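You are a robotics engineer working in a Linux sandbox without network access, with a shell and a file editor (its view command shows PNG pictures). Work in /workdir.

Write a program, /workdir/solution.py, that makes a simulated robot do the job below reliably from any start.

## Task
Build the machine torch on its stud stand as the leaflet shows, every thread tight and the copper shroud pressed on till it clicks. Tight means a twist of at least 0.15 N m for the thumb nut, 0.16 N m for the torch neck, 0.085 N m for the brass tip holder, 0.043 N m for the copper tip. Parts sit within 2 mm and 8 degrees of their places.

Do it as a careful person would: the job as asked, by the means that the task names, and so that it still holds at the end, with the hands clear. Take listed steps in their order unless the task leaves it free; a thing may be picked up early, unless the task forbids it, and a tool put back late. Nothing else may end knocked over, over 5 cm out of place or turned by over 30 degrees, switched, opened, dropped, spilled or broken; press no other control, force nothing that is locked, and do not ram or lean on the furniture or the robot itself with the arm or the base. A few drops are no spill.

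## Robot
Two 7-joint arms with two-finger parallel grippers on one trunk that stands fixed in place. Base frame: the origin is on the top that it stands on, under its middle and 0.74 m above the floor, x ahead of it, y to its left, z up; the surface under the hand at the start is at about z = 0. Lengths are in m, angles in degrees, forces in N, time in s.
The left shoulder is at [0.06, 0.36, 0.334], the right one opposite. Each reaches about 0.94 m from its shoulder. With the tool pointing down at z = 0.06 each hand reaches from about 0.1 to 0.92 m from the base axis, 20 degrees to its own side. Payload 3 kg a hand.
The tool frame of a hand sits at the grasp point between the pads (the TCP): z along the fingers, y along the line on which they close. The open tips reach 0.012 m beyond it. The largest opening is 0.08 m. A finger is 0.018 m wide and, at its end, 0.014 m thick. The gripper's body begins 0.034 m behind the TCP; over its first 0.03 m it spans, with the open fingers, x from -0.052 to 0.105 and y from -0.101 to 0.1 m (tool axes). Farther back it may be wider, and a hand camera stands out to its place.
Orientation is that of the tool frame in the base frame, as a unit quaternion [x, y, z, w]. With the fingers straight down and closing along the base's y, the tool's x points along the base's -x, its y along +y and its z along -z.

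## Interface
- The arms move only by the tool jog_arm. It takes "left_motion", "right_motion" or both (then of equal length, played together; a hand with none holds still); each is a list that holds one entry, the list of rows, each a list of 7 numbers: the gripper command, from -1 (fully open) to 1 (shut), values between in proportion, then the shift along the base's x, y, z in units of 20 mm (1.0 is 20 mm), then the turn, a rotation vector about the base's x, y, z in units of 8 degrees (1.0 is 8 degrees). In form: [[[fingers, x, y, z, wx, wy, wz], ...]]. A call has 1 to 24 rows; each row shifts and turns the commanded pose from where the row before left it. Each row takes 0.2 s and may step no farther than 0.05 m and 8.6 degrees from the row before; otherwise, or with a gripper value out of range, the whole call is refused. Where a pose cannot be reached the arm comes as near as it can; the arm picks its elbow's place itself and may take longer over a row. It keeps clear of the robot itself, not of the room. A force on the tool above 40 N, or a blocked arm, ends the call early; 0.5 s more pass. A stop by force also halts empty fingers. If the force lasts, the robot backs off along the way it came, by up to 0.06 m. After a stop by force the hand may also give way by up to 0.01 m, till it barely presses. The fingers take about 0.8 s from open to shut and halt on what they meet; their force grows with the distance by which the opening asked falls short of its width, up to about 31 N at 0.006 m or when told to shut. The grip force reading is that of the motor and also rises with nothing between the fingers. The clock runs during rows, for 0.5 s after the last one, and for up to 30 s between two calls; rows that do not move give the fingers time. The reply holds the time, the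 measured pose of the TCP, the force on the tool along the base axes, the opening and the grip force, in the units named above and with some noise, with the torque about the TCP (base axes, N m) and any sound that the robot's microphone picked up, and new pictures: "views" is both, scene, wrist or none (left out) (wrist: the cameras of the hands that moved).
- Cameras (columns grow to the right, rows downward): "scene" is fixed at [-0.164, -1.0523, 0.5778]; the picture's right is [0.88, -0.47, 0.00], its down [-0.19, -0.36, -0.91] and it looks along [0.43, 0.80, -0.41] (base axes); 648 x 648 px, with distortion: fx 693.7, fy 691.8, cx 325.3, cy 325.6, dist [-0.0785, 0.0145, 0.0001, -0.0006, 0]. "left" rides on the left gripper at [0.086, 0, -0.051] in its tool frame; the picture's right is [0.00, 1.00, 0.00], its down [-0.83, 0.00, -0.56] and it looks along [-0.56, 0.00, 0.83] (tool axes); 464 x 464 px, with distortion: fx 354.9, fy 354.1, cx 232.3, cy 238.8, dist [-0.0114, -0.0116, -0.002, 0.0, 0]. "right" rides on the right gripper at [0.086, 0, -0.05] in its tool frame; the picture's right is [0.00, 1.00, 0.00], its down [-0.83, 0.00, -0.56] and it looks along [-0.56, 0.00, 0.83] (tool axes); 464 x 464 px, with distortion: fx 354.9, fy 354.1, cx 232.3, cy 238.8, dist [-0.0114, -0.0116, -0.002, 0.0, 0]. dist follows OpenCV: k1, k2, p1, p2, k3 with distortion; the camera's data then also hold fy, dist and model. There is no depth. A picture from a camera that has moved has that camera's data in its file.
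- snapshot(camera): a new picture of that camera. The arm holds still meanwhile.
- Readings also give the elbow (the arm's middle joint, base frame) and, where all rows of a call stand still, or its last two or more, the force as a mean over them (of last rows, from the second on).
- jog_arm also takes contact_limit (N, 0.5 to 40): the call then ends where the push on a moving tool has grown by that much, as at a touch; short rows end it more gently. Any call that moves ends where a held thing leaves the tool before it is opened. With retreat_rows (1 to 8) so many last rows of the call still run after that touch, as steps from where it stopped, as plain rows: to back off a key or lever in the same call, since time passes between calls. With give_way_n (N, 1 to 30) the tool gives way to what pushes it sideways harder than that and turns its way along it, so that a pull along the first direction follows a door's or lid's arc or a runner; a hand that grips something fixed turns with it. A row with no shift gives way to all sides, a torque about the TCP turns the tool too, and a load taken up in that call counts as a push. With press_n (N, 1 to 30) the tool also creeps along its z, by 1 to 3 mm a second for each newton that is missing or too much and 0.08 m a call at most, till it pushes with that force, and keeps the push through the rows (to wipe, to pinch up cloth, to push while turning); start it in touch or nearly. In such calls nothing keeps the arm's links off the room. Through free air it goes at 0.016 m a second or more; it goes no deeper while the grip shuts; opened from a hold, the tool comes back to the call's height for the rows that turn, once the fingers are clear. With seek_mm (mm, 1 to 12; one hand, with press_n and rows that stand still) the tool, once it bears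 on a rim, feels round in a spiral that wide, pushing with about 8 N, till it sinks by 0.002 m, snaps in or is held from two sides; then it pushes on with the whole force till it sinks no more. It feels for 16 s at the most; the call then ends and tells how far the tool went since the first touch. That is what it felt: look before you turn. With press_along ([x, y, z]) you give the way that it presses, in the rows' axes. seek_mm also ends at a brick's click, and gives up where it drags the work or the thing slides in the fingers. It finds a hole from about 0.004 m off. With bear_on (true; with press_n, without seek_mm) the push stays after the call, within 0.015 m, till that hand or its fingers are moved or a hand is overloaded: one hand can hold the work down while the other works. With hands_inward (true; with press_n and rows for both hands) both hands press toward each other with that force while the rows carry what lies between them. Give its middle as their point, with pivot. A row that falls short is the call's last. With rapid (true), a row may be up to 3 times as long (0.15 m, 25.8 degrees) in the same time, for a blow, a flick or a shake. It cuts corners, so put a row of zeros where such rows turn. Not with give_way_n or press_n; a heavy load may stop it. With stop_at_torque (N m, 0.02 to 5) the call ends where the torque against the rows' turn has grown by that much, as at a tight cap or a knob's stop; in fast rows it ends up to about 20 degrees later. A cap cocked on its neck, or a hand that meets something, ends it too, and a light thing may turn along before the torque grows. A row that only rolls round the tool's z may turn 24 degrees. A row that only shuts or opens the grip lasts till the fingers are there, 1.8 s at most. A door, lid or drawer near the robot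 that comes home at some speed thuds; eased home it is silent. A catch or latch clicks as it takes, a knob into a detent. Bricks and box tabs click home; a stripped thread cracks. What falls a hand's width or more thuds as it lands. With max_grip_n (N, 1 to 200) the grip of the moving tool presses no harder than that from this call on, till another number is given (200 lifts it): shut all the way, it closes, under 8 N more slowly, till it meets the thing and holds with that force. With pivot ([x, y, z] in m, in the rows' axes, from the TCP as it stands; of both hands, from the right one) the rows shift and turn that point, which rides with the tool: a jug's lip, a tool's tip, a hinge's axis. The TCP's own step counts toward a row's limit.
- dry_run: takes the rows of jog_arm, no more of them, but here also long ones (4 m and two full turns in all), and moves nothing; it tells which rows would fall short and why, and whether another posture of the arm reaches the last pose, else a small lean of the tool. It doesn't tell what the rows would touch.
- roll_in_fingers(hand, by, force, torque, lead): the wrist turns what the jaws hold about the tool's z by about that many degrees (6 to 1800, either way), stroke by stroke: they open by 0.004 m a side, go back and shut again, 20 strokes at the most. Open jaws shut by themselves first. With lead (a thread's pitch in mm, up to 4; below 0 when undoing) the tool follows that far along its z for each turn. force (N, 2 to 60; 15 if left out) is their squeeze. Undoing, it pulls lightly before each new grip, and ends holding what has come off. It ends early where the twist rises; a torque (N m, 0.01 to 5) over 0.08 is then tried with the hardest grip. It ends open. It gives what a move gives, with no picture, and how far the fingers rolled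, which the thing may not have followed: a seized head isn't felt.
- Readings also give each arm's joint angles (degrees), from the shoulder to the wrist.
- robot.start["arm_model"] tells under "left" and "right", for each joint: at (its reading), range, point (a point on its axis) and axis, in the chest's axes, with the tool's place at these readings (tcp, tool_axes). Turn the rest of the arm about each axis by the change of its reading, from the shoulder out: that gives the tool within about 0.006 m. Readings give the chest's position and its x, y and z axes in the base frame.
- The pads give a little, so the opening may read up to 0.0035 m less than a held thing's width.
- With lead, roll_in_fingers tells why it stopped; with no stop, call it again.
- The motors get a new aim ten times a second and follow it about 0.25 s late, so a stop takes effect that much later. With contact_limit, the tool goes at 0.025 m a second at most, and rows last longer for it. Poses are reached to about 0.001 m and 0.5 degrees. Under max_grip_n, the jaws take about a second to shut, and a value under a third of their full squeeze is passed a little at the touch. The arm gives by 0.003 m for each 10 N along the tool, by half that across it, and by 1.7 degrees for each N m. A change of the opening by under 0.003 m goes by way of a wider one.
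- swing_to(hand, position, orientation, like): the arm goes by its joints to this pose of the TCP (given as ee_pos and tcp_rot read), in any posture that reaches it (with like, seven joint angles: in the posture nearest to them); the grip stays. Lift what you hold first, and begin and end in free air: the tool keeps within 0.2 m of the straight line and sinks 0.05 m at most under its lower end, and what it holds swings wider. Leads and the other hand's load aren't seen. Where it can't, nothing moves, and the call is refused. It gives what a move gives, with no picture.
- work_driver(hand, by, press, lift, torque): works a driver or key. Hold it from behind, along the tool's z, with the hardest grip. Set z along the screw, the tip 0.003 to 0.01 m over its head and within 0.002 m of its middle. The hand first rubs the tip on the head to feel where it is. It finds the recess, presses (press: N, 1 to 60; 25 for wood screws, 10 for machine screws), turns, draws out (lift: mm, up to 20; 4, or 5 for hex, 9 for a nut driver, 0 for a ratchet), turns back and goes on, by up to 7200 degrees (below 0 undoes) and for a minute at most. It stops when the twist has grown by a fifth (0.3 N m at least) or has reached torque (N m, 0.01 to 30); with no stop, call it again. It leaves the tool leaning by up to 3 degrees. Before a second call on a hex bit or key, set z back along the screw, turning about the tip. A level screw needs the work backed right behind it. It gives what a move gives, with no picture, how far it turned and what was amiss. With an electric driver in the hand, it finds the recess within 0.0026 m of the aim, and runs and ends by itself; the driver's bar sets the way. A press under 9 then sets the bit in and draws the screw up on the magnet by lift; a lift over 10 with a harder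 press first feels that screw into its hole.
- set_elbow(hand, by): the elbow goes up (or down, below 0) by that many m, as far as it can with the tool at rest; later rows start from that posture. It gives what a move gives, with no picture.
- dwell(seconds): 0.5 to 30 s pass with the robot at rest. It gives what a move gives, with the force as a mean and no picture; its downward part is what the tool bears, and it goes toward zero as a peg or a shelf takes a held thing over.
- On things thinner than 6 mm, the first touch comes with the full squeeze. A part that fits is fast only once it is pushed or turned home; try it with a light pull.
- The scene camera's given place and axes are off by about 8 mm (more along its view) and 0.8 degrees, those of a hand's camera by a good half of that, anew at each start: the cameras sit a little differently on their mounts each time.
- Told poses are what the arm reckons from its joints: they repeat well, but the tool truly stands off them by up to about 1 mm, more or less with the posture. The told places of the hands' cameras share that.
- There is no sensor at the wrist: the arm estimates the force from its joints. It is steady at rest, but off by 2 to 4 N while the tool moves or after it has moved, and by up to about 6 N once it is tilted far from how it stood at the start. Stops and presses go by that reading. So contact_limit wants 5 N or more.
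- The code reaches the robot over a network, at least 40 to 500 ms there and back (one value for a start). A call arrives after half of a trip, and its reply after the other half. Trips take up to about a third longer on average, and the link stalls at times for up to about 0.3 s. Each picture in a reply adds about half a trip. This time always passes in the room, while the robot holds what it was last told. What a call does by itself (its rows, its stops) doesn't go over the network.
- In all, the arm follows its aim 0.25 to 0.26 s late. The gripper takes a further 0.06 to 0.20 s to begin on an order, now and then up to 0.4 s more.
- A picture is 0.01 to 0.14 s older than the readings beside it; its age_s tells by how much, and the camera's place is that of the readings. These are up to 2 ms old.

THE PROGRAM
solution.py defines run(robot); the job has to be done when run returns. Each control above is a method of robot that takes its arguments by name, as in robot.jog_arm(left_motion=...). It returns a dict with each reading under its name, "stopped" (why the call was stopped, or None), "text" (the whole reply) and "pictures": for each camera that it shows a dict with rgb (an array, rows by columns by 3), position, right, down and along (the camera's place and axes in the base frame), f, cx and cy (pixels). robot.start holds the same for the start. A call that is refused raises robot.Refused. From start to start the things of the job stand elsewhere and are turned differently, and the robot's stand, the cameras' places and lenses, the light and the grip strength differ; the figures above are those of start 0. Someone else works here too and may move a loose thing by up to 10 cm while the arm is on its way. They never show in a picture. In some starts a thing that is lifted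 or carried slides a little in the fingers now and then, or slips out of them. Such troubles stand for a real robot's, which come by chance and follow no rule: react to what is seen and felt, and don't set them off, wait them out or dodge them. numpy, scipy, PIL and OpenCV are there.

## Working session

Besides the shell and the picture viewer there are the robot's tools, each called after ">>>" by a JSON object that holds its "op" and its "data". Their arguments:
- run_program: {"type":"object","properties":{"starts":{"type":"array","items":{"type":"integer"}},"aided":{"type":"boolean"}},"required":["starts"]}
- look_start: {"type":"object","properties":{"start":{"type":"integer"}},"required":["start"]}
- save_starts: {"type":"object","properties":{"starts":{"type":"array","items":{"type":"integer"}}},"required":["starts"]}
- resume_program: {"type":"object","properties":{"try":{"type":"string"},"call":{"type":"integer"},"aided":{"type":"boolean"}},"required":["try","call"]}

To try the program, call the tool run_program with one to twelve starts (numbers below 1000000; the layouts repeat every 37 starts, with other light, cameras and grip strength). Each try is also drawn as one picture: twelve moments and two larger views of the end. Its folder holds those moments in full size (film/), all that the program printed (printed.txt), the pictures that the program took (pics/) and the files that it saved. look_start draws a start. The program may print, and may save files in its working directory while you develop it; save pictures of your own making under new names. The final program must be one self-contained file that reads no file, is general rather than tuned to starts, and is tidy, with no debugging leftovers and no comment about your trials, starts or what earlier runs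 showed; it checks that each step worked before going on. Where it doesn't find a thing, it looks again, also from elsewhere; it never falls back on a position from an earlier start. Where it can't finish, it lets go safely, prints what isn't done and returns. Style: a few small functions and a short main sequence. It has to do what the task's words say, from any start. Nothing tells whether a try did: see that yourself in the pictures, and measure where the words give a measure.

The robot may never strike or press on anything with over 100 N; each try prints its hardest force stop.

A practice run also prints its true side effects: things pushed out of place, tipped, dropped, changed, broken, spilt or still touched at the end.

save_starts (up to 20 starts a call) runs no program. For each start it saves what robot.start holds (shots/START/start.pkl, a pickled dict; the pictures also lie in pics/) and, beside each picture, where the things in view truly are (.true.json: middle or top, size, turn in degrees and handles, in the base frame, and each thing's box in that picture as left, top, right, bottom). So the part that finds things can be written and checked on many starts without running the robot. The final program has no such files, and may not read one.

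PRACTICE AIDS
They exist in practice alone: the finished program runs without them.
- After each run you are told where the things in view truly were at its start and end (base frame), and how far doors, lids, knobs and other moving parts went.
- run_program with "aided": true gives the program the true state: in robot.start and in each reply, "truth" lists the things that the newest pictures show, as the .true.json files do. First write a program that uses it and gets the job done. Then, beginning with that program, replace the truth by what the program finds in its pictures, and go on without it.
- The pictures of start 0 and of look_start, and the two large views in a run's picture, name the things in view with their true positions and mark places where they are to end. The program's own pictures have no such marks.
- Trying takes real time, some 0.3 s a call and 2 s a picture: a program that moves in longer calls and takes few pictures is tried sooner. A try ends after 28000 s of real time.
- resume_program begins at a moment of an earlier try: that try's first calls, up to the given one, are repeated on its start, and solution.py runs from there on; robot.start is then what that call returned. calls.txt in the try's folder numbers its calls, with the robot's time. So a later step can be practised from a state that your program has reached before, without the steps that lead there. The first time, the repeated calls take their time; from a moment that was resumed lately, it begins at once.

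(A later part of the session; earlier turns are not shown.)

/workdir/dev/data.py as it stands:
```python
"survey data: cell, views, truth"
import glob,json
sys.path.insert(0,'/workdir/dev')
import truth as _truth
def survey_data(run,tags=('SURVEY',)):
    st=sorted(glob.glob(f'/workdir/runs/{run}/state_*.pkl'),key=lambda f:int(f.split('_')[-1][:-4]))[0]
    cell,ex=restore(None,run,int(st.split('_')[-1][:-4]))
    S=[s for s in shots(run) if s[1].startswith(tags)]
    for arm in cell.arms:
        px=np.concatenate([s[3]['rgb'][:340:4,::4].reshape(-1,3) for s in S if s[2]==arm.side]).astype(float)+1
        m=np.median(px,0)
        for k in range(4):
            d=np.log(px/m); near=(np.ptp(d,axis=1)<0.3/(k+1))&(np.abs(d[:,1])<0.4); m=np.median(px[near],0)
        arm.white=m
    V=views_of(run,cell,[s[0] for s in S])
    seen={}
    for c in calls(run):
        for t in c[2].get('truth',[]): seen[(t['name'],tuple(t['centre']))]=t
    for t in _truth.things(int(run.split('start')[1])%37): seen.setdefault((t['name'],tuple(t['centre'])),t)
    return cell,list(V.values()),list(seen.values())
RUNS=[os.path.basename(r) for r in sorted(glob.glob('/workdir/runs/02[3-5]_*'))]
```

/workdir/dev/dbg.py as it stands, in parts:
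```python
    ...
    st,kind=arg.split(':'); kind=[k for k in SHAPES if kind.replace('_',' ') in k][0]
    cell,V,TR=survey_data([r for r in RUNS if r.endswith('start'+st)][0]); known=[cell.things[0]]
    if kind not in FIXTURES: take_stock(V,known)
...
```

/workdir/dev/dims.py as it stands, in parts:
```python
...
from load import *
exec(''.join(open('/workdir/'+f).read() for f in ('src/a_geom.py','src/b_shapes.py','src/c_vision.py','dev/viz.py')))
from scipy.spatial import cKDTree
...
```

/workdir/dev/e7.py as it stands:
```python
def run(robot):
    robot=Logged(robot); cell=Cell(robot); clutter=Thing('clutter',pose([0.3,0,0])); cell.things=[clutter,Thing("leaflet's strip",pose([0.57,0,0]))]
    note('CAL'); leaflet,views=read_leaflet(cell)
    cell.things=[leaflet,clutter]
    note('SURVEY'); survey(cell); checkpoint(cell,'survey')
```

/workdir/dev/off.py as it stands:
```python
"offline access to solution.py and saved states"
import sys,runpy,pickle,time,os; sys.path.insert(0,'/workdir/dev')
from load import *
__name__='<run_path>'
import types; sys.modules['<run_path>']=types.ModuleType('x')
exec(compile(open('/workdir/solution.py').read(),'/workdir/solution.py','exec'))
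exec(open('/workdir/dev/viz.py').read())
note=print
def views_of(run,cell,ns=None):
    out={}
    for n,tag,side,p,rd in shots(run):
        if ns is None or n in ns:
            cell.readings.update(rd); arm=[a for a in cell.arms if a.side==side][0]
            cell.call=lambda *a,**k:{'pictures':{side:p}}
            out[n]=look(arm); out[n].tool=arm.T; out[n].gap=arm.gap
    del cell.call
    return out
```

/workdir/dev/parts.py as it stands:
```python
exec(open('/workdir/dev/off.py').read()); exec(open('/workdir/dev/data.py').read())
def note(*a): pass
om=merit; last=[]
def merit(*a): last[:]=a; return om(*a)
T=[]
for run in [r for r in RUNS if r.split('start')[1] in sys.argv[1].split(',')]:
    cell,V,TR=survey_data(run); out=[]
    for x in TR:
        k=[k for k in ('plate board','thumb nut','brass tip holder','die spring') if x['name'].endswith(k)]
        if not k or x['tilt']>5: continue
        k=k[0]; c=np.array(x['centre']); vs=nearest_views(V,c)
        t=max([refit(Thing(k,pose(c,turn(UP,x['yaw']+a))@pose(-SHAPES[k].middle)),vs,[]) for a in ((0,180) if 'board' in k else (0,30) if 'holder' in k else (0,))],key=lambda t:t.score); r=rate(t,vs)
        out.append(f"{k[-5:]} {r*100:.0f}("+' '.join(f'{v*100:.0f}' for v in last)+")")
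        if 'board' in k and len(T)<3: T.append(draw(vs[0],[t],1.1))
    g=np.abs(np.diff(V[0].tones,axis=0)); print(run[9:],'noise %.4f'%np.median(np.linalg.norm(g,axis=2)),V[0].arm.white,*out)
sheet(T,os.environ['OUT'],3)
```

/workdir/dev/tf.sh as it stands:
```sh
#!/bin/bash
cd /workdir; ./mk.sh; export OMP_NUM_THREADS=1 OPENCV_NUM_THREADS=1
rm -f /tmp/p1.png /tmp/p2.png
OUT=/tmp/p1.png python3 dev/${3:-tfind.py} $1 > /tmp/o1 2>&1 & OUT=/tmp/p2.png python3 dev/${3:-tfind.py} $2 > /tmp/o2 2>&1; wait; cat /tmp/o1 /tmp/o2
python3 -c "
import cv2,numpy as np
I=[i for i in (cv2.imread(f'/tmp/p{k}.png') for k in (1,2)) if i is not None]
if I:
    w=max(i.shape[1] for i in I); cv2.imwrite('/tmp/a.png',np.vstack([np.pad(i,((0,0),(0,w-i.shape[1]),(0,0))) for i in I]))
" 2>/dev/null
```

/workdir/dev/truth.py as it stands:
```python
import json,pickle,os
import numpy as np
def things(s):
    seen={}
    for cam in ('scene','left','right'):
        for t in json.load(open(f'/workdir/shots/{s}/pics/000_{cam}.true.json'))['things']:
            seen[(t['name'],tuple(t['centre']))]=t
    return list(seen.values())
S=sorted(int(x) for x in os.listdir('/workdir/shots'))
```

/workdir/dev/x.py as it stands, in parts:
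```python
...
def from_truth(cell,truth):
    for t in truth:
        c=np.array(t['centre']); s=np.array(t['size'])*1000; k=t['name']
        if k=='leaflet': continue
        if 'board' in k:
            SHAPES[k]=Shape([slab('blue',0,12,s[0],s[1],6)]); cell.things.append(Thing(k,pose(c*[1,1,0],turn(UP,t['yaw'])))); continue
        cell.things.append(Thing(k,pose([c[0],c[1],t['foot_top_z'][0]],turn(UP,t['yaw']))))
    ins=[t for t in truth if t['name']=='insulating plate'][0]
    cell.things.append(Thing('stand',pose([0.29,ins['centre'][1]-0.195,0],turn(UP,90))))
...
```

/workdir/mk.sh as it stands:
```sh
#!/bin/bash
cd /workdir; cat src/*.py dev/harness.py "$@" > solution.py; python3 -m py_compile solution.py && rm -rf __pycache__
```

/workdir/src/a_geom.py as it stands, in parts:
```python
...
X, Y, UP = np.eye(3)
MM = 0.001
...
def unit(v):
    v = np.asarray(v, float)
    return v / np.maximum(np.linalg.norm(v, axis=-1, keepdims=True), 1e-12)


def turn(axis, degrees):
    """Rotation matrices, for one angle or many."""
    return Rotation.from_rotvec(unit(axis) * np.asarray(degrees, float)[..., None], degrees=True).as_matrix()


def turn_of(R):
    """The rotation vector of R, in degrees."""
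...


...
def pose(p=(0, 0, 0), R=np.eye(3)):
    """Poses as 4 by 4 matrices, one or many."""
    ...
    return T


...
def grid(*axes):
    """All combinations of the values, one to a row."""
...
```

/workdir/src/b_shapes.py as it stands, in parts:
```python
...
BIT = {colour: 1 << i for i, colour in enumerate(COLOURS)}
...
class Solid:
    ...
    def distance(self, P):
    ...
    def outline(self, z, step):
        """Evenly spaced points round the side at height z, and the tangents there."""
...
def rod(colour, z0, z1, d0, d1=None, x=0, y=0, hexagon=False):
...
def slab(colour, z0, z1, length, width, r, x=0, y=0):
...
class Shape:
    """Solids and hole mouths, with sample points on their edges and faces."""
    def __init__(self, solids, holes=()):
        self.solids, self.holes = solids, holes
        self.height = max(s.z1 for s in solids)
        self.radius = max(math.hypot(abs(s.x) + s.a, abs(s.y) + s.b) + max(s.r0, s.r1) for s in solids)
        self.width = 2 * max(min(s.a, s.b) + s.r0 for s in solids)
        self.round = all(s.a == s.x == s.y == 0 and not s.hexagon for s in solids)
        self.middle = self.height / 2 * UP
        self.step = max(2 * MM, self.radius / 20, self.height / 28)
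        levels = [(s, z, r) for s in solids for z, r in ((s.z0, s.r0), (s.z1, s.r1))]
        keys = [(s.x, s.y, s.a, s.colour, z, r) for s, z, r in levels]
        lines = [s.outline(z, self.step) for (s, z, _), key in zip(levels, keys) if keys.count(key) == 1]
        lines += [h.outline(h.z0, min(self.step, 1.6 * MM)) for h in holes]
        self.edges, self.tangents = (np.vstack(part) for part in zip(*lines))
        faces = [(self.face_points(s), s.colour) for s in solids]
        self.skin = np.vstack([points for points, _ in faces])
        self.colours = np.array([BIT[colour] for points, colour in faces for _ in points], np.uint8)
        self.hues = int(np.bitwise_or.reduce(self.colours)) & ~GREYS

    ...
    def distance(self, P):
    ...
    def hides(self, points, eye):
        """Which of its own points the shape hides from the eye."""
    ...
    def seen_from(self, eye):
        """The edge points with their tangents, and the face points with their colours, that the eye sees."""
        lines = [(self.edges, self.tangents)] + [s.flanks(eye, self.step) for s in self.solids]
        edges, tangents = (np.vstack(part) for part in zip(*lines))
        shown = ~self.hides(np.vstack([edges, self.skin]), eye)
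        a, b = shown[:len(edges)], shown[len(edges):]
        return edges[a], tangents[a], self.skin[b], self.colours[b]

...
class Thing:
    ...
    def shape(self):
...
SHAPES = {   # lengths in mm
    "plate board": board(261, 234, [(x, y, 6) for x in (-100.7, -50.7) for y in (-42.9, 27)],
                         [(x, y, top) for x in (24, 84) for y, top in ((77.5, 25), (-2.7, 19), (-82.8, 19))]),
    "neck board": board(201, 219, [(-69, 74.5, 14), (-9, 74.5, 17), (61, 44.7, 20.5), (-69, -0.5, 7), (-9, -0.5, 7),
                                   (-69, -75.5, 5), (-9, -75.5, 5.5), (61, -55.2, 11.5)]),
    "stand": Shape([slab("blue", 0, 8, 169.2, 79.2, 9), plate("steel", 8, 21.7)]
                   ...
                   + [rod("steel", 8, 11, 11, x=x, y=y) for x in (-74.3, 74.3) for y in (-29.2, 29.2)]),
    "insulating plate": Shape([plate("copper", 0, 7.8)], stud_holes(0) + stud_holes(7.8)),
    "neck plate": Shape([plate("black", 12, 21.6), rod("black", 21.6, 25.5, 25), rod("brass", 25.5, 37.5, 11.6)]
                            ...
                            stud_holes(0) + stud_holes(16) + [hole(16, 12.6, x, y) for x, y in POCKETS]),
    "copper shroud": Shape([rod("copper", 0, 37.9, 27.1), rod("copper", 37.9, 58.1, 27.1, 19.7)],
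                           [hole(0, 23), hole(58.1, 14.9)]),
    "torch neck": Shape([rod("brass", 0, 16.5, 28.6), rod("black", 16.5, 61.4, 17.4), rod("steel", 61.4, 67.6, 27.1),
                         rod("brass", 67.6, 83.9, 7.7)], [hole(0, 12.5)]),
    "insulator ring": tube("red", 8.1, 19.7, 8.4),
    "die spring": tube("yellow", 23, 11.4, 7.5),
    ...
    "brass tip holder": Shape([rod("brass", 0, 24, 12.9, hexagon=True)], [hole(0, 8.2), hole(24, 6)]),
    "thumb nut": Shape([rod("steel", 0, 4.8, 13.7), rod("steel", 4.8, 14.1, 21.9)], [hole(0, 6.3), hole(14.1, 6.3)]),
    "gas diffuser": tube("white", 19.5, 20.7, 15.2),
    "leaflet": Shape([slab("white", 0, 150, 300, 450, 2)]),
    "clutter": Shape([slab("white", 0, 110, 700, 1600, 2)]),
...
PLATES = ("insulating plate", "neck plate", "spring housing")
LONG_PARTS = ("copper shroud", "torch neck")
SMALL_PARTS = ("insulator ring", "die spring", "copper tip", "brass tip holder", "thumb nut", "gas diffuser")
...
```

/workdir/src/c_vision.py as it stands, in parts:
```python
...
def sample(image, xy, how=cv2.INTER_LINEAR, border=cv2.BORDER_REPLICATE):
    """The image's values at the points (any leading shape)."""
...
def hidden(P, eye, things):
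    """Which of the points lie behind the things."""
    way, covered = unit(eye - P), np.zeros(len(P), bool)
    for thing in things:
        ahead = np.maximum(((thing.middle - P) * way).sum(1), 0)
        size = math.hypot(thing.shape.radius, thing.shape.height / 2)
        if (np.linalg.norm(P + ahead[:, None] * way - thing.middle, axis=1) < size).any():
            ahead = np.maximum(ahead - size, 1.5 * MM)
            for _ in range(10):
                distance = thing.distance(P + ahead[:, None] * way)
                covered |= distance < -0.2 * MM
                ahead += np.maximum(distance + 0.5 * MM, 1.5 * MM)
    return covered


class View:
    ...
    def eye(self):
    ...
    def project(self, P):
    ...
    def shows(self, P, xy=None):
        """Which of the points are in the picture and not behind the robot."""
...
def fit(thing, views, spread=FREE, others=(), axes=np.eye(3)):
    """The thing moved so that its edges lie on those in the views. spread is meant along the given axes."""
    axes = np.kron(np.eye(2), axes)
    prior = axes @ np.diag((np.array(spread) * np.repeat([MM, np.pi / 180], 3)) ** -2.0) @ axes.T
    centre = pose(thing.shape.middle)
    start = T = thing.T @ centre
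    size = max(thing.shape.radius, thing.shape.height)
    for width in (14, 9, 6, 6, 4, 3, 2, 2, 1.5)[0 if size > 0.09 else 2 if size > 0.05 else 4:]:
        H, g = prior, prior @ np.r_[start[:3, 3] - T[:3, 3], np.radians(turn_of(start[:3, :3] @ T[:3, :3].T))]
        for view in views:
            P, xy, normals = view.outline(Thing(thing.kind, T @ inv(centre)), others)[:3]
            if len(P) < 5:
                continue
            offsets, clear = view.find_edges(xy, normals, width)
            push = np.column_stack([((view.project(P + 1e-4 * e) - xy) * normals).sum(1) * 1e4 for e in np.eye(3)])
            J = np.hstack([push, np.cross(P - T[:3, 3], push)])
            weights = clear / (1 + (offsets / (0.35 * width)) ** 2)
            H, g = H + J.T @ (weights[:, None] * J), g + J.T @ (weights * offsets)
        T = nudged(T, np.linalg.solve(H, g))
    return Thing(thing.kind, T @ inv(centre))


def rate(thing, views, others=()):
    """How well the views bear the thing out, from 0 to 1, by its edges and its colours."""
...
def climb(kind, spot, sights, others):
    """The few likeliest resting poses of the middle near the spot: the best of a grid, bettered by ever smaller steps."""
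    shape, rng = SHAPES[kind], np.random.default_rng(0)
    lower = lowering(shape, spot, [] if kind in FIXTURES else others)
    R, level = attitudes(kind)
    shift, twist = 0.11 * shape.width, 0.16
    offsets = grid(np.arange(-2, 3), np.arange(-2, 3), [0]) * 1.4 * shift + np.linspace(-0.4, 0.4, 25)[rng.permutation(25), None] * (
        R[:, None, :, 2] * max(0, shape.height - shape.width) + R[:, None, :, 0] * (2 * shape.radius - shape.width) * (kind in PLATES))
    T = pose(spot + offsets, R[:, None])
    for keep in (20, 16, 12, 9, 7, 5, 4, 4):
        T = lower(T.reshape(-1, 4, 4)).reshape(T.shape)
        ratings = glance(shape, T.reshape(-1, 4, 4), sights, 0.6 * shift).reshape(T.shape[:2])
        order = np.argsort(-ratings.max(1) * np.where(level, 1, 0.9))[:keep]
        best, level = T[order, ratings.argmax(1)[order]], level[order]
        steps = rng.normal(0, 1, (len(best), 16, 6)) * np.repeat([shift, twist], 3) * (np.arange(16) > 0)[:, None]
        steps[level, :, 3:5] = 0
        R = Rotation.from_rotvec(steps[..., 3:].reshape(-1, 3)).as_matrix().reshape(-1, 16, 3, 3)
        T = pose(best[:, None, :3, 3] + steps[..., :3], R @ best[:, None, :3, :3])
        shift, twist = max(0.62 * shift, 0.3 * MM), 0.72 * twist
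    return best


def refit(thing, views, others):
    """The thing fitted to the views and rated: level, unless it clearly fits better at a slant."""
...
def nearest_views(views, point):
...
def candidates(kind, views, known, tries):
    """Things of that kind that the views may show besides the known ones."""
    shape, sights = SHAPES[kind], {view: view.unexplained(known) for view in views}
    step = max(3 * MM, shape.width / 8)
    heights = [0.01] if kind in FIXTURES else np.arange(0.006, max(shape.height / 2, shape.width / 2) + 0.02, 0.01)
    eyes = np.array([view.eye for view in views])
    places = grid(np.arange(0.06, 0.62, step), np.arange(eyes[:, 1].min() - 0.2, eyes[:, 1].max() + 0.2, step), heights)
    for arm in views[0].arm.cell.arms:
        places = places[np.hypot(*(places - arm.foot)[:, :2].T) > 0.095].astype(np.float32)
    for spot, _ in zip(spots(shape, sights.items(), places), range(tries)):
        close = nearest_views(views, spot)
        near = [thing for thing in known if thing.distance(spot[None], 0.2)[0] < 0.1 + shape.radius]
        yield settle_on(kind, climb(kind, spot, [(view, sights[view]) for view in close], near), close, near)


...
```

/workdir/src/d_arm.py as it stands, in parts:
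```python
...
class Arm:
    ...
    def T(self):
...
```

View /tmp/a.png

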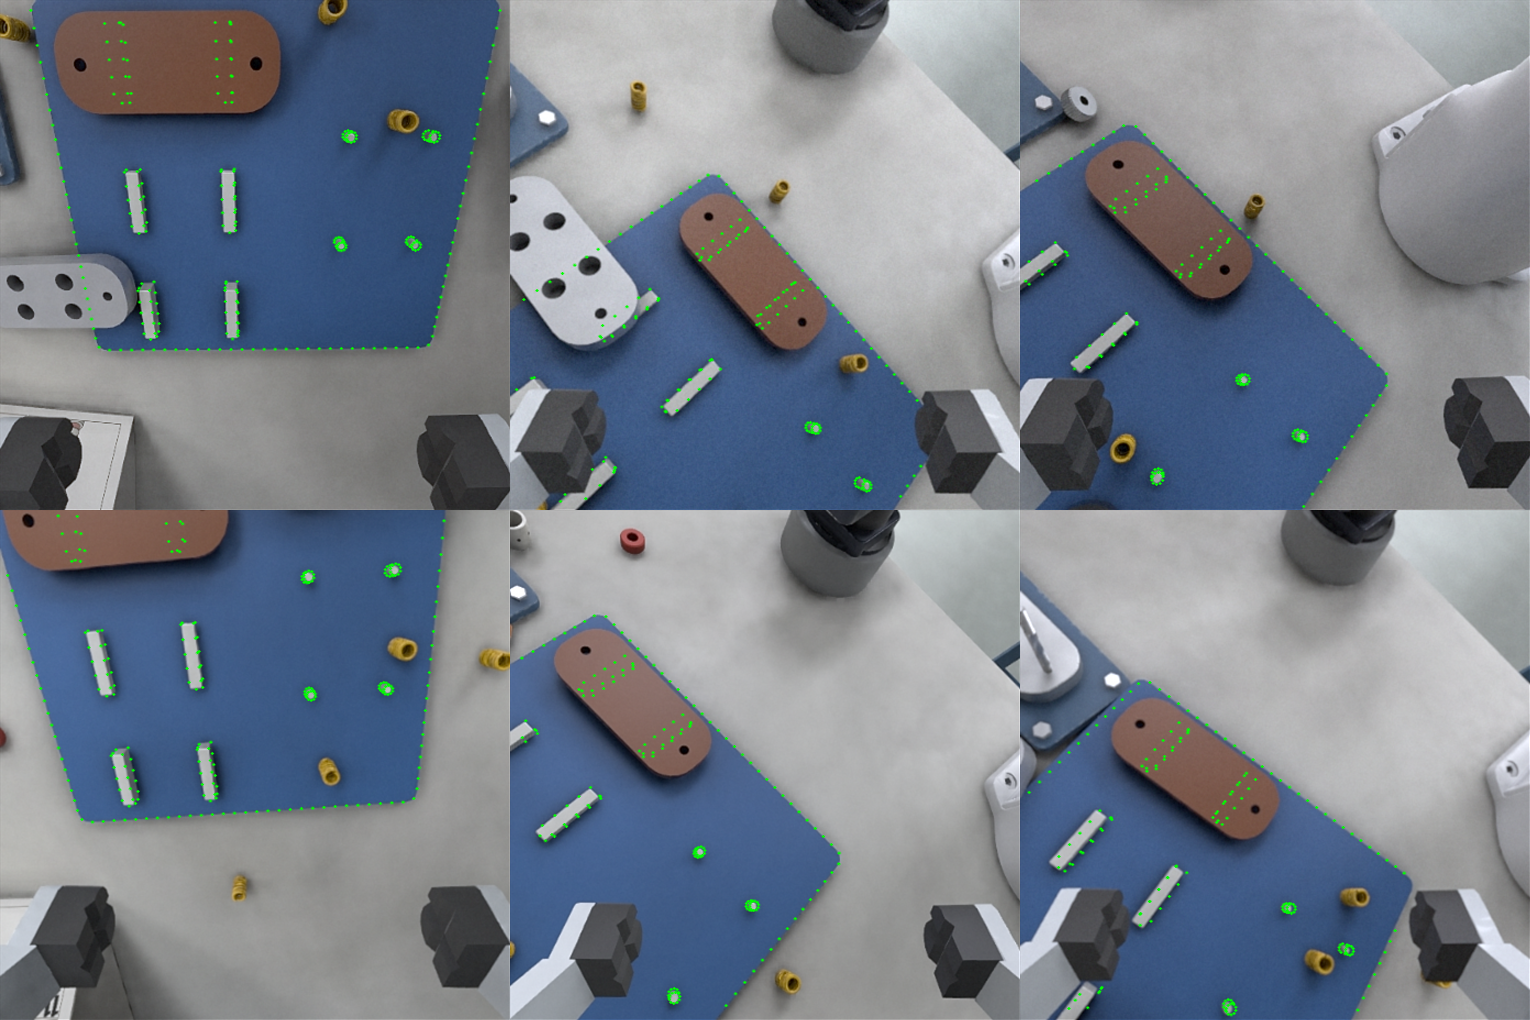

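```bash
cd /workdir && cat > dev/cols.py <<'EOF'
exec(open('/workdir/dev/off.py').read()); exec(open('/workdir/dev/data.py').read())
def note(*a): pass
D={}
for run in [r for r in RUNS if r.split('start')[1] in sys.argv[1].split(',')]:
    cell,V,TR=survey_data(run)
    for x in TR:
        k=[k for k in PLATES+LONG_PARTS+SMALL_PARTS if x['name']==k]
        if not k or x['tilt']>3: continue
        k=k[0]; c=np.array(x['centre']); vs=nearest_views(V,c)
        t=max([refit(Thing(k,pose(c,turn(UP,x['yaw']+a))@pose(-SHAPES[k].middle)),vs,[]) for a in ((0,30) if 'holder' in k else (0,))],key=lambda t:t.score)
        for v in vs:
            _,_,_,faces,bits,_=v.outline(t)
            if len(faces)<3: continue
            px=sample(cv2.GaussianBlur(v.tones,(0,0),0.7),faces)
            for name,b in BIT.items():
                if (bits==b).any(): D.setdefault(k.split()[-1]+':'+name,[]).append(px[bits==b][::1+(bits==b).sum()//25])
    for v in V:
        P=grid(np.arange(0.15,0.48,0.04),np.arange(-0.4,0.4,0.04),[0]); P=P[v.shows(P)]
        P=P[[min(np.linalg.norm(p-x['centre'])-(0.19 if 'board' in x['name'] else 0.1 if 'pla' in x['name'] or 'hous' in x['name'] else 0.03) for x in TR)>0 for p in P]]
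        if len(P): D.setdefault('table:white',[]).append(sample(cv2.GaussianBlur(v.tones,(0,0),0.7),v.project(P)))
pickle.dump({k:np.vstack(v) for k,v in D.items()},open(os.environ['OUT']+'.pkl','wb'))
EOF
dev/tf.sh 0,1,2,3,4,5 6,7,8,9,10,11 cols.py; python3 - <<'EOF'
import pickle,numpy as np,cv2
A,B=(pickle.load(open(f'/tmp/p{k}.png.pkl','rb')) for k in (1,2)); T=[]
for k in sorted(A):
    p=np.vstack([A[k],B.get(k,A[k][:0])]); l,a,b=p.T; h=np.degrees(np.arctan2(b,a)); s=np.hypot(a,b)/l
    im=np.full((250,380,3),255,'uint8')
    for x in range(-180,181,30): cv2.line(im,(x+190,0),(x+190,250),(220,220,220) if x%90 else (170,170,170))
    for y in (0.02,0.05,0.1,0.2,0.4,0.8): cv2.line(im,(0,int(250-np.sqrt(y)*240)),(380,int(250-np.sqrt(y)*240)),(220,220,220)); cv2.putText(im,str(y),(0,int(250-np.sqrt(y)*240)),0,0.3,(0,0,0))
    for hh,ss,ll in zip(h,s,l): cv2.circle(im,(int(hh+190),int(250-np.sqrt(ss)*240)),1,(0,0,0) if ll<0.62 else (255,0,0) if ll<0.9 else (0,160,0) if ll<1.12 else (0,0,255),-1)
    cv2.putText(im,k+' '+str(np.percentile(l,[5,25,50,75,95]).round(2)),(30,14),0,0.42,(0,0,0)); T.append(im)
while len(T)%4: T.append(T[0]*0)
cv2.imwrite('/tmp/a.png',np.vstack([np.hstack(T[i:i+4]) for i in range(0,len(T),4)]))
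EOF
```

```text
(no output)
```

View /tmp/a.png

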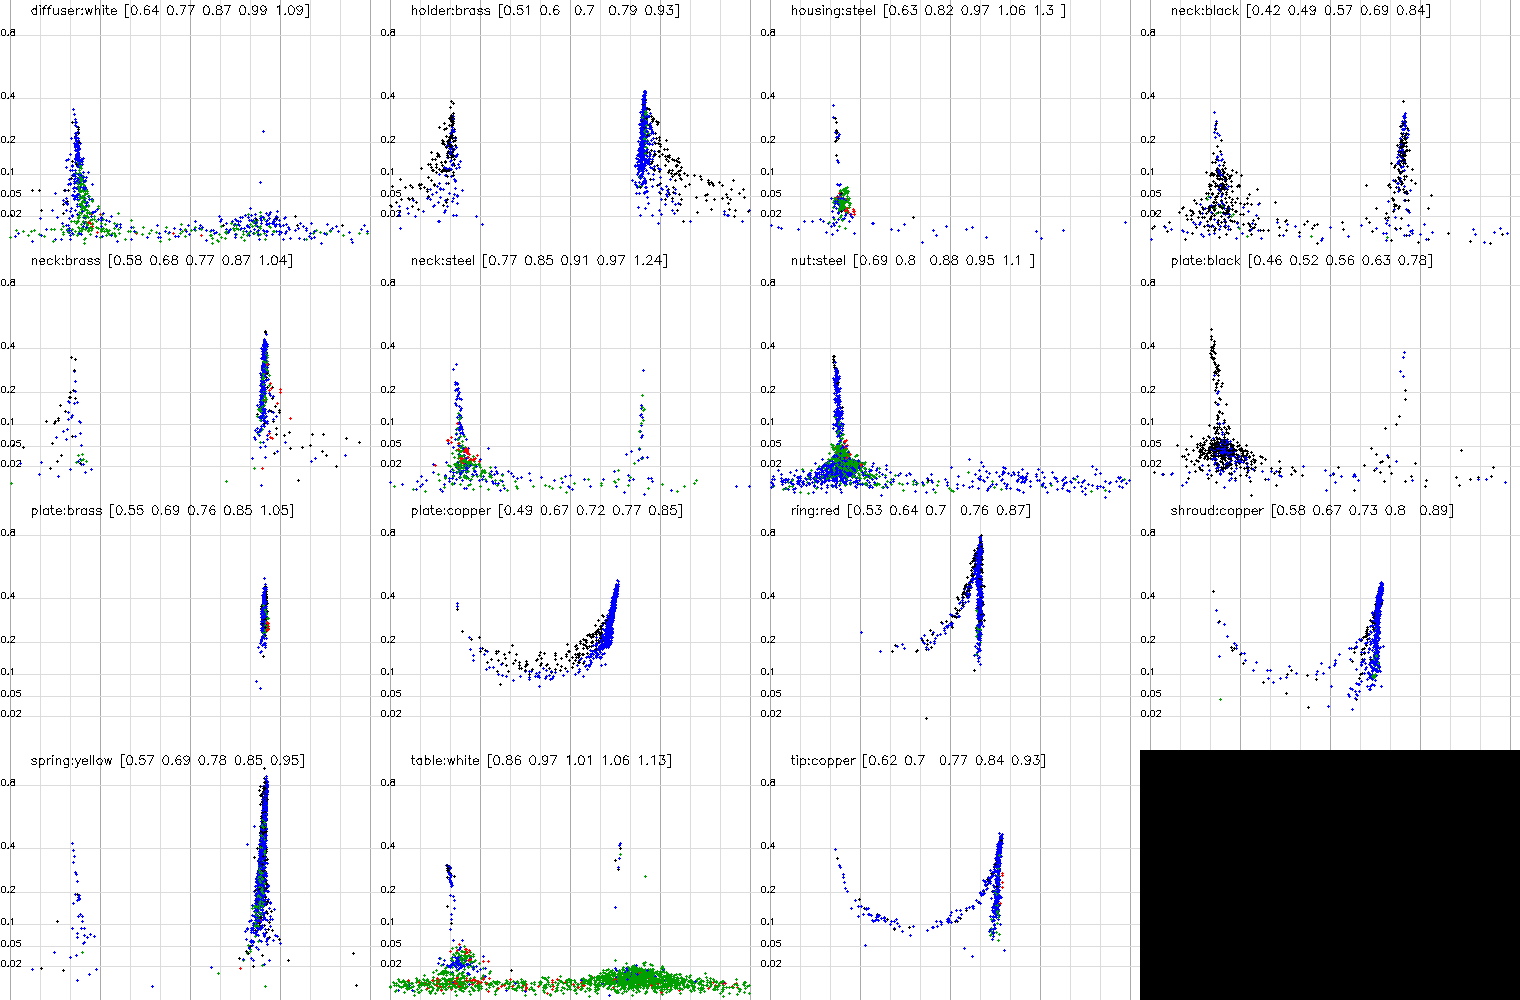

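```bash
cd /workdir && python3 - <<'EOF'
p='src/b_shapes.py'; s=open(p).read()
s=s.replace('''        self.hues = int(''','''        self.normals = unit(np.column_stack([self.distance(self.skin + e) - self.distance(self.skin - e) for e in 1e-4 * np.eye(3)]))
        self.hues = int(''')
s=s.replace('''        shown = ~self.hides(np.vstack([edges, self.skin]), eye)
        a, b = shown[:len(edges)], shown[len(edges):]
''','''        facing = np.flatnonzero((unit(eye - self.skin) * self.normals).sum(1) > 0.45)
        shown = ~self.hides(np.vstack([edges, self.skin[facing]]), eye)
        a, b = shown[:len(edges)], facing[shown[len(edges):]]
''')
s=s.replace('''    "leaflet": Shape(''','''    "robot's foot": Shape([slab("white", 0, 22, 196, 196, 8, x=-56), rod("white", 0, 100, 140)]),
    "leaflet": Shape(''')
s=s.replace('''        self.middle = self.height / 2 * UP
''','''        self.middle, self.size = self.height / 2 * UP, math.hypot(self.radius, self.height / 2)
''')
open(p,'w').write(s)
p='src/c_vision.py'; s=open(p).read()
s=s.replace("    shift, twist = 0.11 * shape.width, 0.16\n","    shift = 0.11 * shape.width\n")
s=s.replace("np.repeat([shift, twist], 3) *","shift * np.repeat([1, 1.5 / shape.size], 3) *")
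s=s.replace("        shift, twist = max(0.62 * shift, 0.3 * MM), 0.72 * twist\n","        shift = max(0.66 * shift, 0.3 * MM)\n")
s=s.replace('''        size = math.hypot(thing.shape.radius, thing.shape.height / 2)
''','''        size = thing.shape.size
''')
s=s.replace('''    size = max(thing.shape.radius, thing.shape.height)
    for width in (14, 9, 6, 6, 4, 3, 2, 2, 1.5)[0 if size > 0.09 else 2 if size > 0.05 else 4:]:''','''    for width in (14, 9, 6, 6, 4, 3, 2, 2, 1.5)[0 if thing.shape.size > 0.09 else 2 if thing.shape.size > 0.04 else 4:]:''')
s=s.replace('''    for arm in views[0].arm.cell.arms:
        places = places[np.hypot(*(places - arm.foot)[:, :2].T) > 0.095].astype(np.float32)
''','''    places = places.astype(np.float32)
''')
open(p,'w').write(s)
EOF
sed -i "s/known=\[cell.things\[0\]\]/known=[cell.things[0]]+[Thing(\"robot's foot\",pose(a.foot)) for a in cell.arms]/" dev/tfind.py dev/dbg.py
dev/tf.sh 1,2,3,5 6,9,10,11 parts.py;  dev/tf.sh 0,1,2,3,4,5 6,7,8,9,10,11
```

```text
1 noise 0.0028 [113. 114. 108.] pring 71(71 85 0) pring 74(74 90 0) pring 71(71 93 0) pring 68(68 82 0) b nut 42(55 55 0) b nut 69(69 81 0) older 77(77 83 0) board 51(62 81 12)
2 noise 0.0066 [140. 139. 132.] pring 67(70 75 0) pring 44(49 68 0) pring 48(49 77 0) pring 65(67 78 0) b nut 38(47 60 0) b nut 61(61 91 0) older 61(61 85 0) board 36(49 75 16)
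3 noise 0.0032 [137. 129. 113.] pring 56(56 84 0) pring 66(66 85 0) pring 74(74 93 0) pring 61(62 78 0) b nut 73(73 97 0) older 85(85 100 0) board 47(62 76 16)
5 noise 0.0050 [145. 149. 147.] pring 48(51 74 0) pring 41(46 66 0) pring 43(46 73 0) pring 62(62 85 0) b nut 34(40 63 0) b nut 12(45 13 0) older 65(79 62 0) board 29(48 74 26)
10 noise 0.0084 [125. 124. 115.] pring 63(63 89 0) pring 68(68 97 0) pring 73(73 96 0) pring 73(76 76 0) b nut 35(50 48 0) b nut 55(61 70 0) older 66(66 100 0) board 53(63 79 10)
11 noise 0.0057 [145. 137. 129.] pring 75(75 89 0) pring 68(68 90 0) pring 74(74 100 0) pring 58(58 88 0) b nut 37(50 52 0) b nut 65(70 73 0) older 74(74 100 0) board 50(59 78 9)
6 noise 0.0048 [129. 128. 123.] pring 54(54 82 0) pring 54(54 83 0) pring 58(58 96 0) pring 40(40 84 0) b nut 30(49 39 0) b nut 44(44 89 0) older 70(70 96 0) board 33(46 74 16)
9 noise 0.0069 [133. 131. 124.] pring 63(63 89 0) pring 80(80 84 0) pring 66(66 82 0) pring 66(66 92 0) b nut 31(47 44 0) b nut 36(48 53 0) older 62(62 98 0) board 54(61 83 8)
0 24s board 56 board 55 stand 61 plate 68 plate 56 [28] housi 78 shrou 65 neck 55 ring 81 sprin 70 68 65 49 [38] tip 81 holde 62 [29] nut 53 40 [42] diffu 79 [32]
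1 23s board 50 board 66 stand 73 plate 72 plate 75 housi 80 shrou 82 neck 52 ring 85 sprin 73 71 71 65 [40] tip 71 holde 76 [32] nut 70 44 [33] diffu 56 [37]
2 26s board 38 board 55 stand 54 plate 68 plate 54 [31] housi 62 shrou 67 neck 54 ring 65 sprin 71 69 47 45 [38] tip 62 holde 60 nut 61 37 diffu 69 [38]
3 31s board 47 board 52 stand 60 plate 80 plate 74 housi 77 shrou 75 neck 67 ring 77 sprin 74 63 61 56 [50] tip 59 holde 77 [29] nut 74 39 !!d=1 t13/43 [45] diffu 67 [36]
4 22s board 38 board 63 stand 62 plate 68 plate 54 housi 76 [37] shrou 73 neck 66 ring 72 sprin 70 66 51 51 [37] tip 78 holde 72 [28] nut 45 40 diffu 68 [32]
5 23s board 29 !!d=1 t0/0 board 61 stand 56 plate 59 plate 57 housi 61 shrou 70 neck 28 !!d=6 t56/70 ring 62 sprin 63 52 47 44 [31] tip 75 holde 57 !!d=1 t180/0 [28] nut !!MISSING1 32 diffu 45 !!d=2 t15/0 [34]
10 25s board 51 board 61 stand 61 plate 71 plate 69 housi 82 shrou 69 neck 54 ring 67 sprin 76 74 69 58 [35] tip 66 holde 66 [36] nut 50 34 !!d=2 t90/0 [33] diffu 71 [40]
11 24s board 61 board 57 stand 72 plate 76 plate 66 [26] housi 78 shrou 74 neck 72 ring 82 sprin 76 75 74 70 [60] tip 72 holde 73 [32] nut 69 35 diffu 72 [35]
6 28s board 31 board 59 stand 56 plate 57 plate 55 [26] housi 75 shrou 65 neck 76 ring 64 sprin 60 56 56 55 [37] tip 65 holde 71 [28] nut 39 29 !!d=2 t0/0 [39] diffu 86 [31]
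7 24s board 37 board 52 stand 69 plate 66 plate 75 housi 76 shrou 75 neck 71 ring 81 sprin 70 66 63 61 [37] tip 74 holde 72 [28] nut 50 47 diffu 65 [31]
8 24s board 49 board 56 stand 56 plate 62 plate 47 housi 58 shrou 76 [30] neck 58 ring 78 sprin 60 51 50 48 [46] tip 72 holde 82 [32] nut 60 43 diffu 53 [33]
9 24s board 54 board 51 stand 60 plate 68 plate 68 [29] housi 75 shrou 69 [33] neck 70 ring 83 sprin 77 65 63 62 [62] tip 65 holde 62 [31] nut 34 33 diffu 68 [40]
```

View /tmp/a.png

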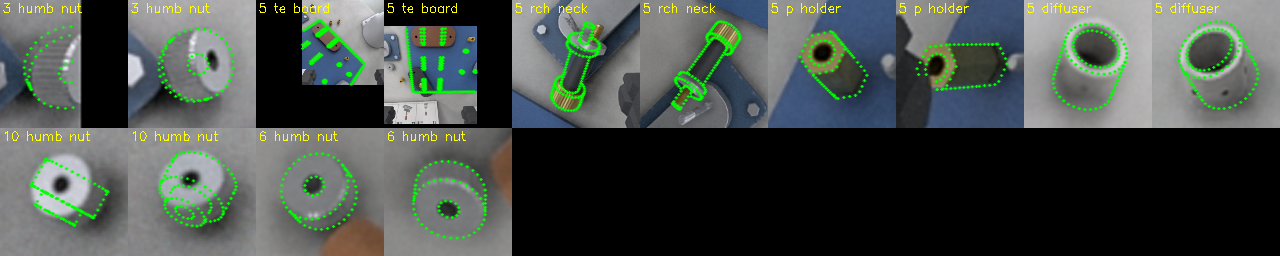

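```bash
cd /workdir && cat > dev/cons.py <<'EOF'
exec(open('/workdir/dev/off.py').read()); exec(open('/workdir/dev/data.py').read())
def note(*a): pass
for run in [r for r in RUNS if r.split('start')[1] in sys.argv[1].split(',')]:
    cell,V,TR=survey_data(run); out={'left':[],'right':[]}; L=[]
    for a in cell.arms: print(run[9:],a.side,(a.mount[:3,3]*1000).round(1),turn_of(a.mount[:3,:3]).round(2),end='   ')
    print()
    for x in TR:
        k=[k for k in ('insulating plate','insulator ring','die spring','copper shroud','torch neck','gas diffuser') if x['name']==k]
        if not k or x['tilt']>1: continue
        k=k[0]; c=np.array(x['centre']); t=Thing(k,pose([c[0],c[1],x['foot_top_z'][0]],turn(UP,x['yaw'])))
        for i,v in enumerate(V):
            if v.outline(t)[-1]>0.9:
                f=fit(t,[v],(20,20,0.001,0.001,0.001,20))
                if rate(f,[v])>0.5: L.append((i,(f.T[:2,3]-c[:2])*1000))
    print('   '+' '.join(f"{i}:"+str(np.median([d for j,d in L if j==i],0).round(1)).replace(' ',',').replace(',,',',') for i in range(len(V)) if any(j==i for j,_ in L)))
EOF
dev/tf.sh 1,2,3,5 6,9,10,11 cons.py; grep -h snapshot -B1 runs/023_start5/log.txt | grep swing | cut -c1-120 | tail -16
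```

```text
1 left [ 1.8 -2.5 11.2] [0.21 0.29 0.31]   1 right [-3.5 -1.2 -7.3] [-0.51 -0.02  0.14]   
   0:[,0.,-0.7] 5:[,1.,-0.3] 6:[,1.,-0.3] 7:[0.6,0.1] 8:[-0.2,0.4] 9:[0.7,0.4] 10:[0.5,0.4] 11:[-0.2,0.6] 13:[-0.,,0.3] 14:[-0.1,0.1] 15:[,0.6,-0.1]
2 left [0.1 0.2 2.3] [-0.43  0.38 -0.5 ]   2 right [ 7.6  1.5 -2.6] [ 0.06 -0.5   0.33]   
   0:[-0.5,1.1] 1:[0.2,1.,] 2:[-0.7,1.3] 3:[-1.2,0.3] 5:[0.7,0.5] 6:[-0.1,0.3] 7:[,0.5,-0.2] 8:[-0.1,1.,] 9:[0.2,0.8] 14:[1.,0.4] 15:[,0.,-0.3]
3 left [-0.5  6.8  9. ] [0.22 0.04 0.27]   3 right [-0.2 -0.5  3.7] [0.41 0.03 0.24]   
   0:[,0.7,-0.7] 6:[,1.4,-0.4] 7:[,0.,-0.1] 8:[-0.,-0.7] 9:[-0.2,-0.8] 10:[-0.8,-0.8] 14:[-0.1,-0.8] 15:[-0.1,-0.5]
5 left [-0.1 -3.5 12.5] [-0.49  0.02  0.19]   5 right [ 6.3  5.7 11.2] [-0.23 -0.01 -0.18]   
   0:[-0.6,0.5] 1:[,0.6,-0.4] 2:[,1.3,-0.6] 5:[,0.,-1.1] 7:[,1.4,-0.3] 8:[,0.7,-0.3] 9:[,0.3,-0.3] 10:[-0.4,-0.1] 13:[-0.3,-0.7] 14:[-0.2,-0.7] 15:[,0.4,-0.8]
10 left [-2.5  3.   0.9] [-0.17 -0.1  -0.04]   10 right [ 4.3 -3.9  5.7] [ 0.31  0.14 -0.24]   
   0:[-0.4,-0.1] 1:[-0.8,-0.6] 5:[-0.2,0.,] 6:[-0.3,0.8] 7:[-0.9,0.5] 8:[-0.6,1.3] 9:[-0.8,0.7] 10:[-0.7,0.6] 13:[-0.4,0.6] 14:[-0.7,0.7] 15:[-0.3,0.7]
11 left [-3.8 -3.6 -7.5] [-0.01 -0.23 -0.19]   11 right [-0.4  1.3 -2.1] [-0.55 -0.03 -0.3 ]   
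   0:[-0.4,-0.6] 1:[-0.5,-0.,] 2:[-0.4,-0.4] 4:[-0.2,0.1] 5:[-0.4,-0.1] 6:[-1.2,-0.1] 7:[-1.,-0.5] 8:[-0.9,0.1] 9:[-0.6,0.,] 10:[-1.,-0.1] 14:[-0.6,-0.,] 15:[-1.,-0.3]
6 left [ 5.6 -2.2 -9.3] [-0.78 -0.44  0.28]   6 right [-1.5 -3.2 -7.3] [-0.25  0.32  0.28]   
   0:[0.5,1.,] 1:[0.1,0.3] 2:[-0.5,0.,] 5:[-1.2,-0.,] 6:[-0.7,0.5] 7:[-0.5,-0.2] 8:[-2.,,2.2] 9:[-1.3,1.3] 10:[-1.6,0.4] 13:[-0.4,-1.5] 14:[-1.3,-0.7] 15:[-1.5,0.7]
9 left [-3.3 -7.5 10.4] [ 0.4  -0.38  0.03]   9 right [ 3.3  1.6 -4. ] [ 0.08 -0.27 -0.29]   
   1:[,1.,-1.2] 2:[,0.5,-0.3] 4:[,0.3,-1.1] 5:[,0.1,-0.6] 6:[,0.1,-0.5] 7:[,0.8,-1.3] 8:[,0.7,-0.2] 9:[,0.3,-0.6] 13:[,0.2,-0.6] 14:[,0.5,-0.5] 15:[,0.7,-0.6]
#52 t=77.3 rt=108 swing_to right[73, -7, -1, 157, -61, 64, -11] p=[0.2801, -0.0898, 0.1805] F=[1.9, 1.1, -1.6] M=[0.22, 
#54 t=79.4 rt=112 swing_to right[32, -25, 0, 163, -23, 58, 7] p=[0.3359, -0.2494, 0.2053] F=[-0.4, 2.0, 0.4] M=[-0.14, 0
#56 t=81.7 rt=115 swing_to right[-14, -28, 0, 165, -3, 53, -12] p=[0.3476, -0.4405, 0.21] F=[1.1, 0.6, 1.0] M=[0.02, 0.3
#58 t=83.4 rt=118 swing_to right[-37, -14, 0, 153, -8, 50, -32] p=[0.3475, -0.6007, 0.2104] F=[1.2, 0.4, 1.6] M=[-0.08, 
#60 t=85.6 rt=122 swing_to right[-33, 11, 0, 131, -3, 91, 19] p=[0.3287, -0.5499, 0.1802] F=[1.2, -2.3, 3.5] M=[-0.17, -
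#62 t=87.4 rt=125 swing_to right[-16, 2, 0, 144, 12, 87, 29] p=[0.3288, -0.3902, 0.1803] F=[0.9, -0.9, 1.4] M=[-0.05, -0
#64 t=89.3 rt=128 swing_to right[7, 0, 1, 147, 29, 81, 40] p=[0.3286, -0.2301, 0.1806] F=[0.8, -1.0, 3.2] M=[-0.17, -0.1
#66 t=91.6 rt=133 swing_to right[28, 7, 1, 139, 45, 75, 50] p=[0.3287, -0.0703, 0.1802] F=[2.8, -1.5, 2.8] M=[-0.18, -0.
#72 t=102.6 rt=145 swing_to left[45, -17, 0, 162, 44, 26, 47] p=[0.3361, 0.0701, 0.2052] F=[0.8, 0.7, 1.8] M=[-0.01, 0.0
#74 t=104.5 rt=149 swing_to left[27, -22, 0, 160, 6, 51, 23] p=[0.3481, 0.1998, 0.2105] F=[-0.6, 0.7, 0.7] M=[-0.25, -0.
#76 t=106.3 rt=152 swing_to left[0, -30, 0, 166, 0, 54, 0] p=[0.3474, 0.3601, 0.2101] F=[0.2, -1.2, 1.7] M=[0.23, -0.24,
#78 t=108.1 rt=156 swing_to left[-27, -22, 0, 160, -6, 51, -23] p=[0.3481, 0.5202, 0.2105] F=[-1.8, -1.0, 0.2] M=[0.3, -
#80 t=109.9 rt=160 swing_to left[-18, 3, -1, 145, -38, 78, -45] p=[0.3295, 0.5691, 0.1807] F=[-2.1, 0.3, 4.3] M=[-0.26, 
#82 t=112.0 rt=163 swing_to left[-10, 10, 0, 136, -8, 92, -6] p=[0.3408, 0.4397, 0.1758] F=[-1.2, 4.0, 4.5] M=[-0.04, -0
#84 t=114.0 rt=166 swing_to left[-5, 0, 1, 147, 20, 84, 35] p=[0.3291, 0.3104, 0.1804] F=[-2.0, 3.2, 2.1] M=[0.06, -0.49
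#86 t=115.9 rt=170 swing_to left[18, 3, 1, 145, 38, 78, 45] p=[0.3295, 0.1498, 0.1802] F=[-0.6, 5.0, 2.0] M=[-0.1, -0.29
```

```bash
cd /workdir && sed -i 's/"thumb nut": Shape(\[rod("steel", 0, 4.8, 13.7), rod("steel", 4.8, 14.1, 21.9)\]/"thumb nut": Shape([rod("white", 0, 4.8, 13.7), rod("white", 4.8, 14.1, 21.9)]/' src/b_shapes.py && dev/tf.sh 3,5,0 6,9,10 && ./mk.sh dev/e7.py
```

```text
0 24s board 56 board 55 stand 61 plate 68 plate 56 [28] housi 78 shrou 65 neck 55 ring 81 sprin 70 68 65 49 [38] tip 81 holde 62 [29] nut 57 54 [47] diffu 79 [32]
3 31s board 47 board 52 stand 60 plate 80 plate 74 housi 77 shrou 75 neck 67 ring 77 sprin 74 63 61 56 [50] tip 59 holde 77 [29] nut 74 53 [44] diffu 67 [36]
5 23s board 29 !!d=1 t0/0 board 61 stand 56 plate 59 plate 57 housi 61 shrou 70 neck 28 !!d=6 t56/70 ring 62 sprin 63 52 47 44 [31] tip 75 holde 57 !!d=1 t180/0 [28] nut 46 39 [32] diffu 45 !!d=2 t15/0 [34]
10 25s board 51 board 61 stand 61 plate 71 plate 69 housi 82 shrou 69 neck 54 ring 67 sprin 76 74 69 58 [35] tip 66 holde 66 [36] nut 55 46 [37] diffu 71 [40]
6 28s board 31 board 59 stand 56 plate 57 plate 55 [26] housi 75 shrou 65 neck 76 ring 64 sprin 60 56 56 55 [37] tip 65 holde 71 [28] nut 48 39 [46] diffu 86 [31]
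9 23s board 54 board 51 stand 60 plate 68 plate 68 [29] housi 75 shrou 69 [33] neck 70 ring 83 sprin 77 65 63 62 [62] tip 65 holde 62 [31] nut 51 48 [38] diffu 68 [40]
```

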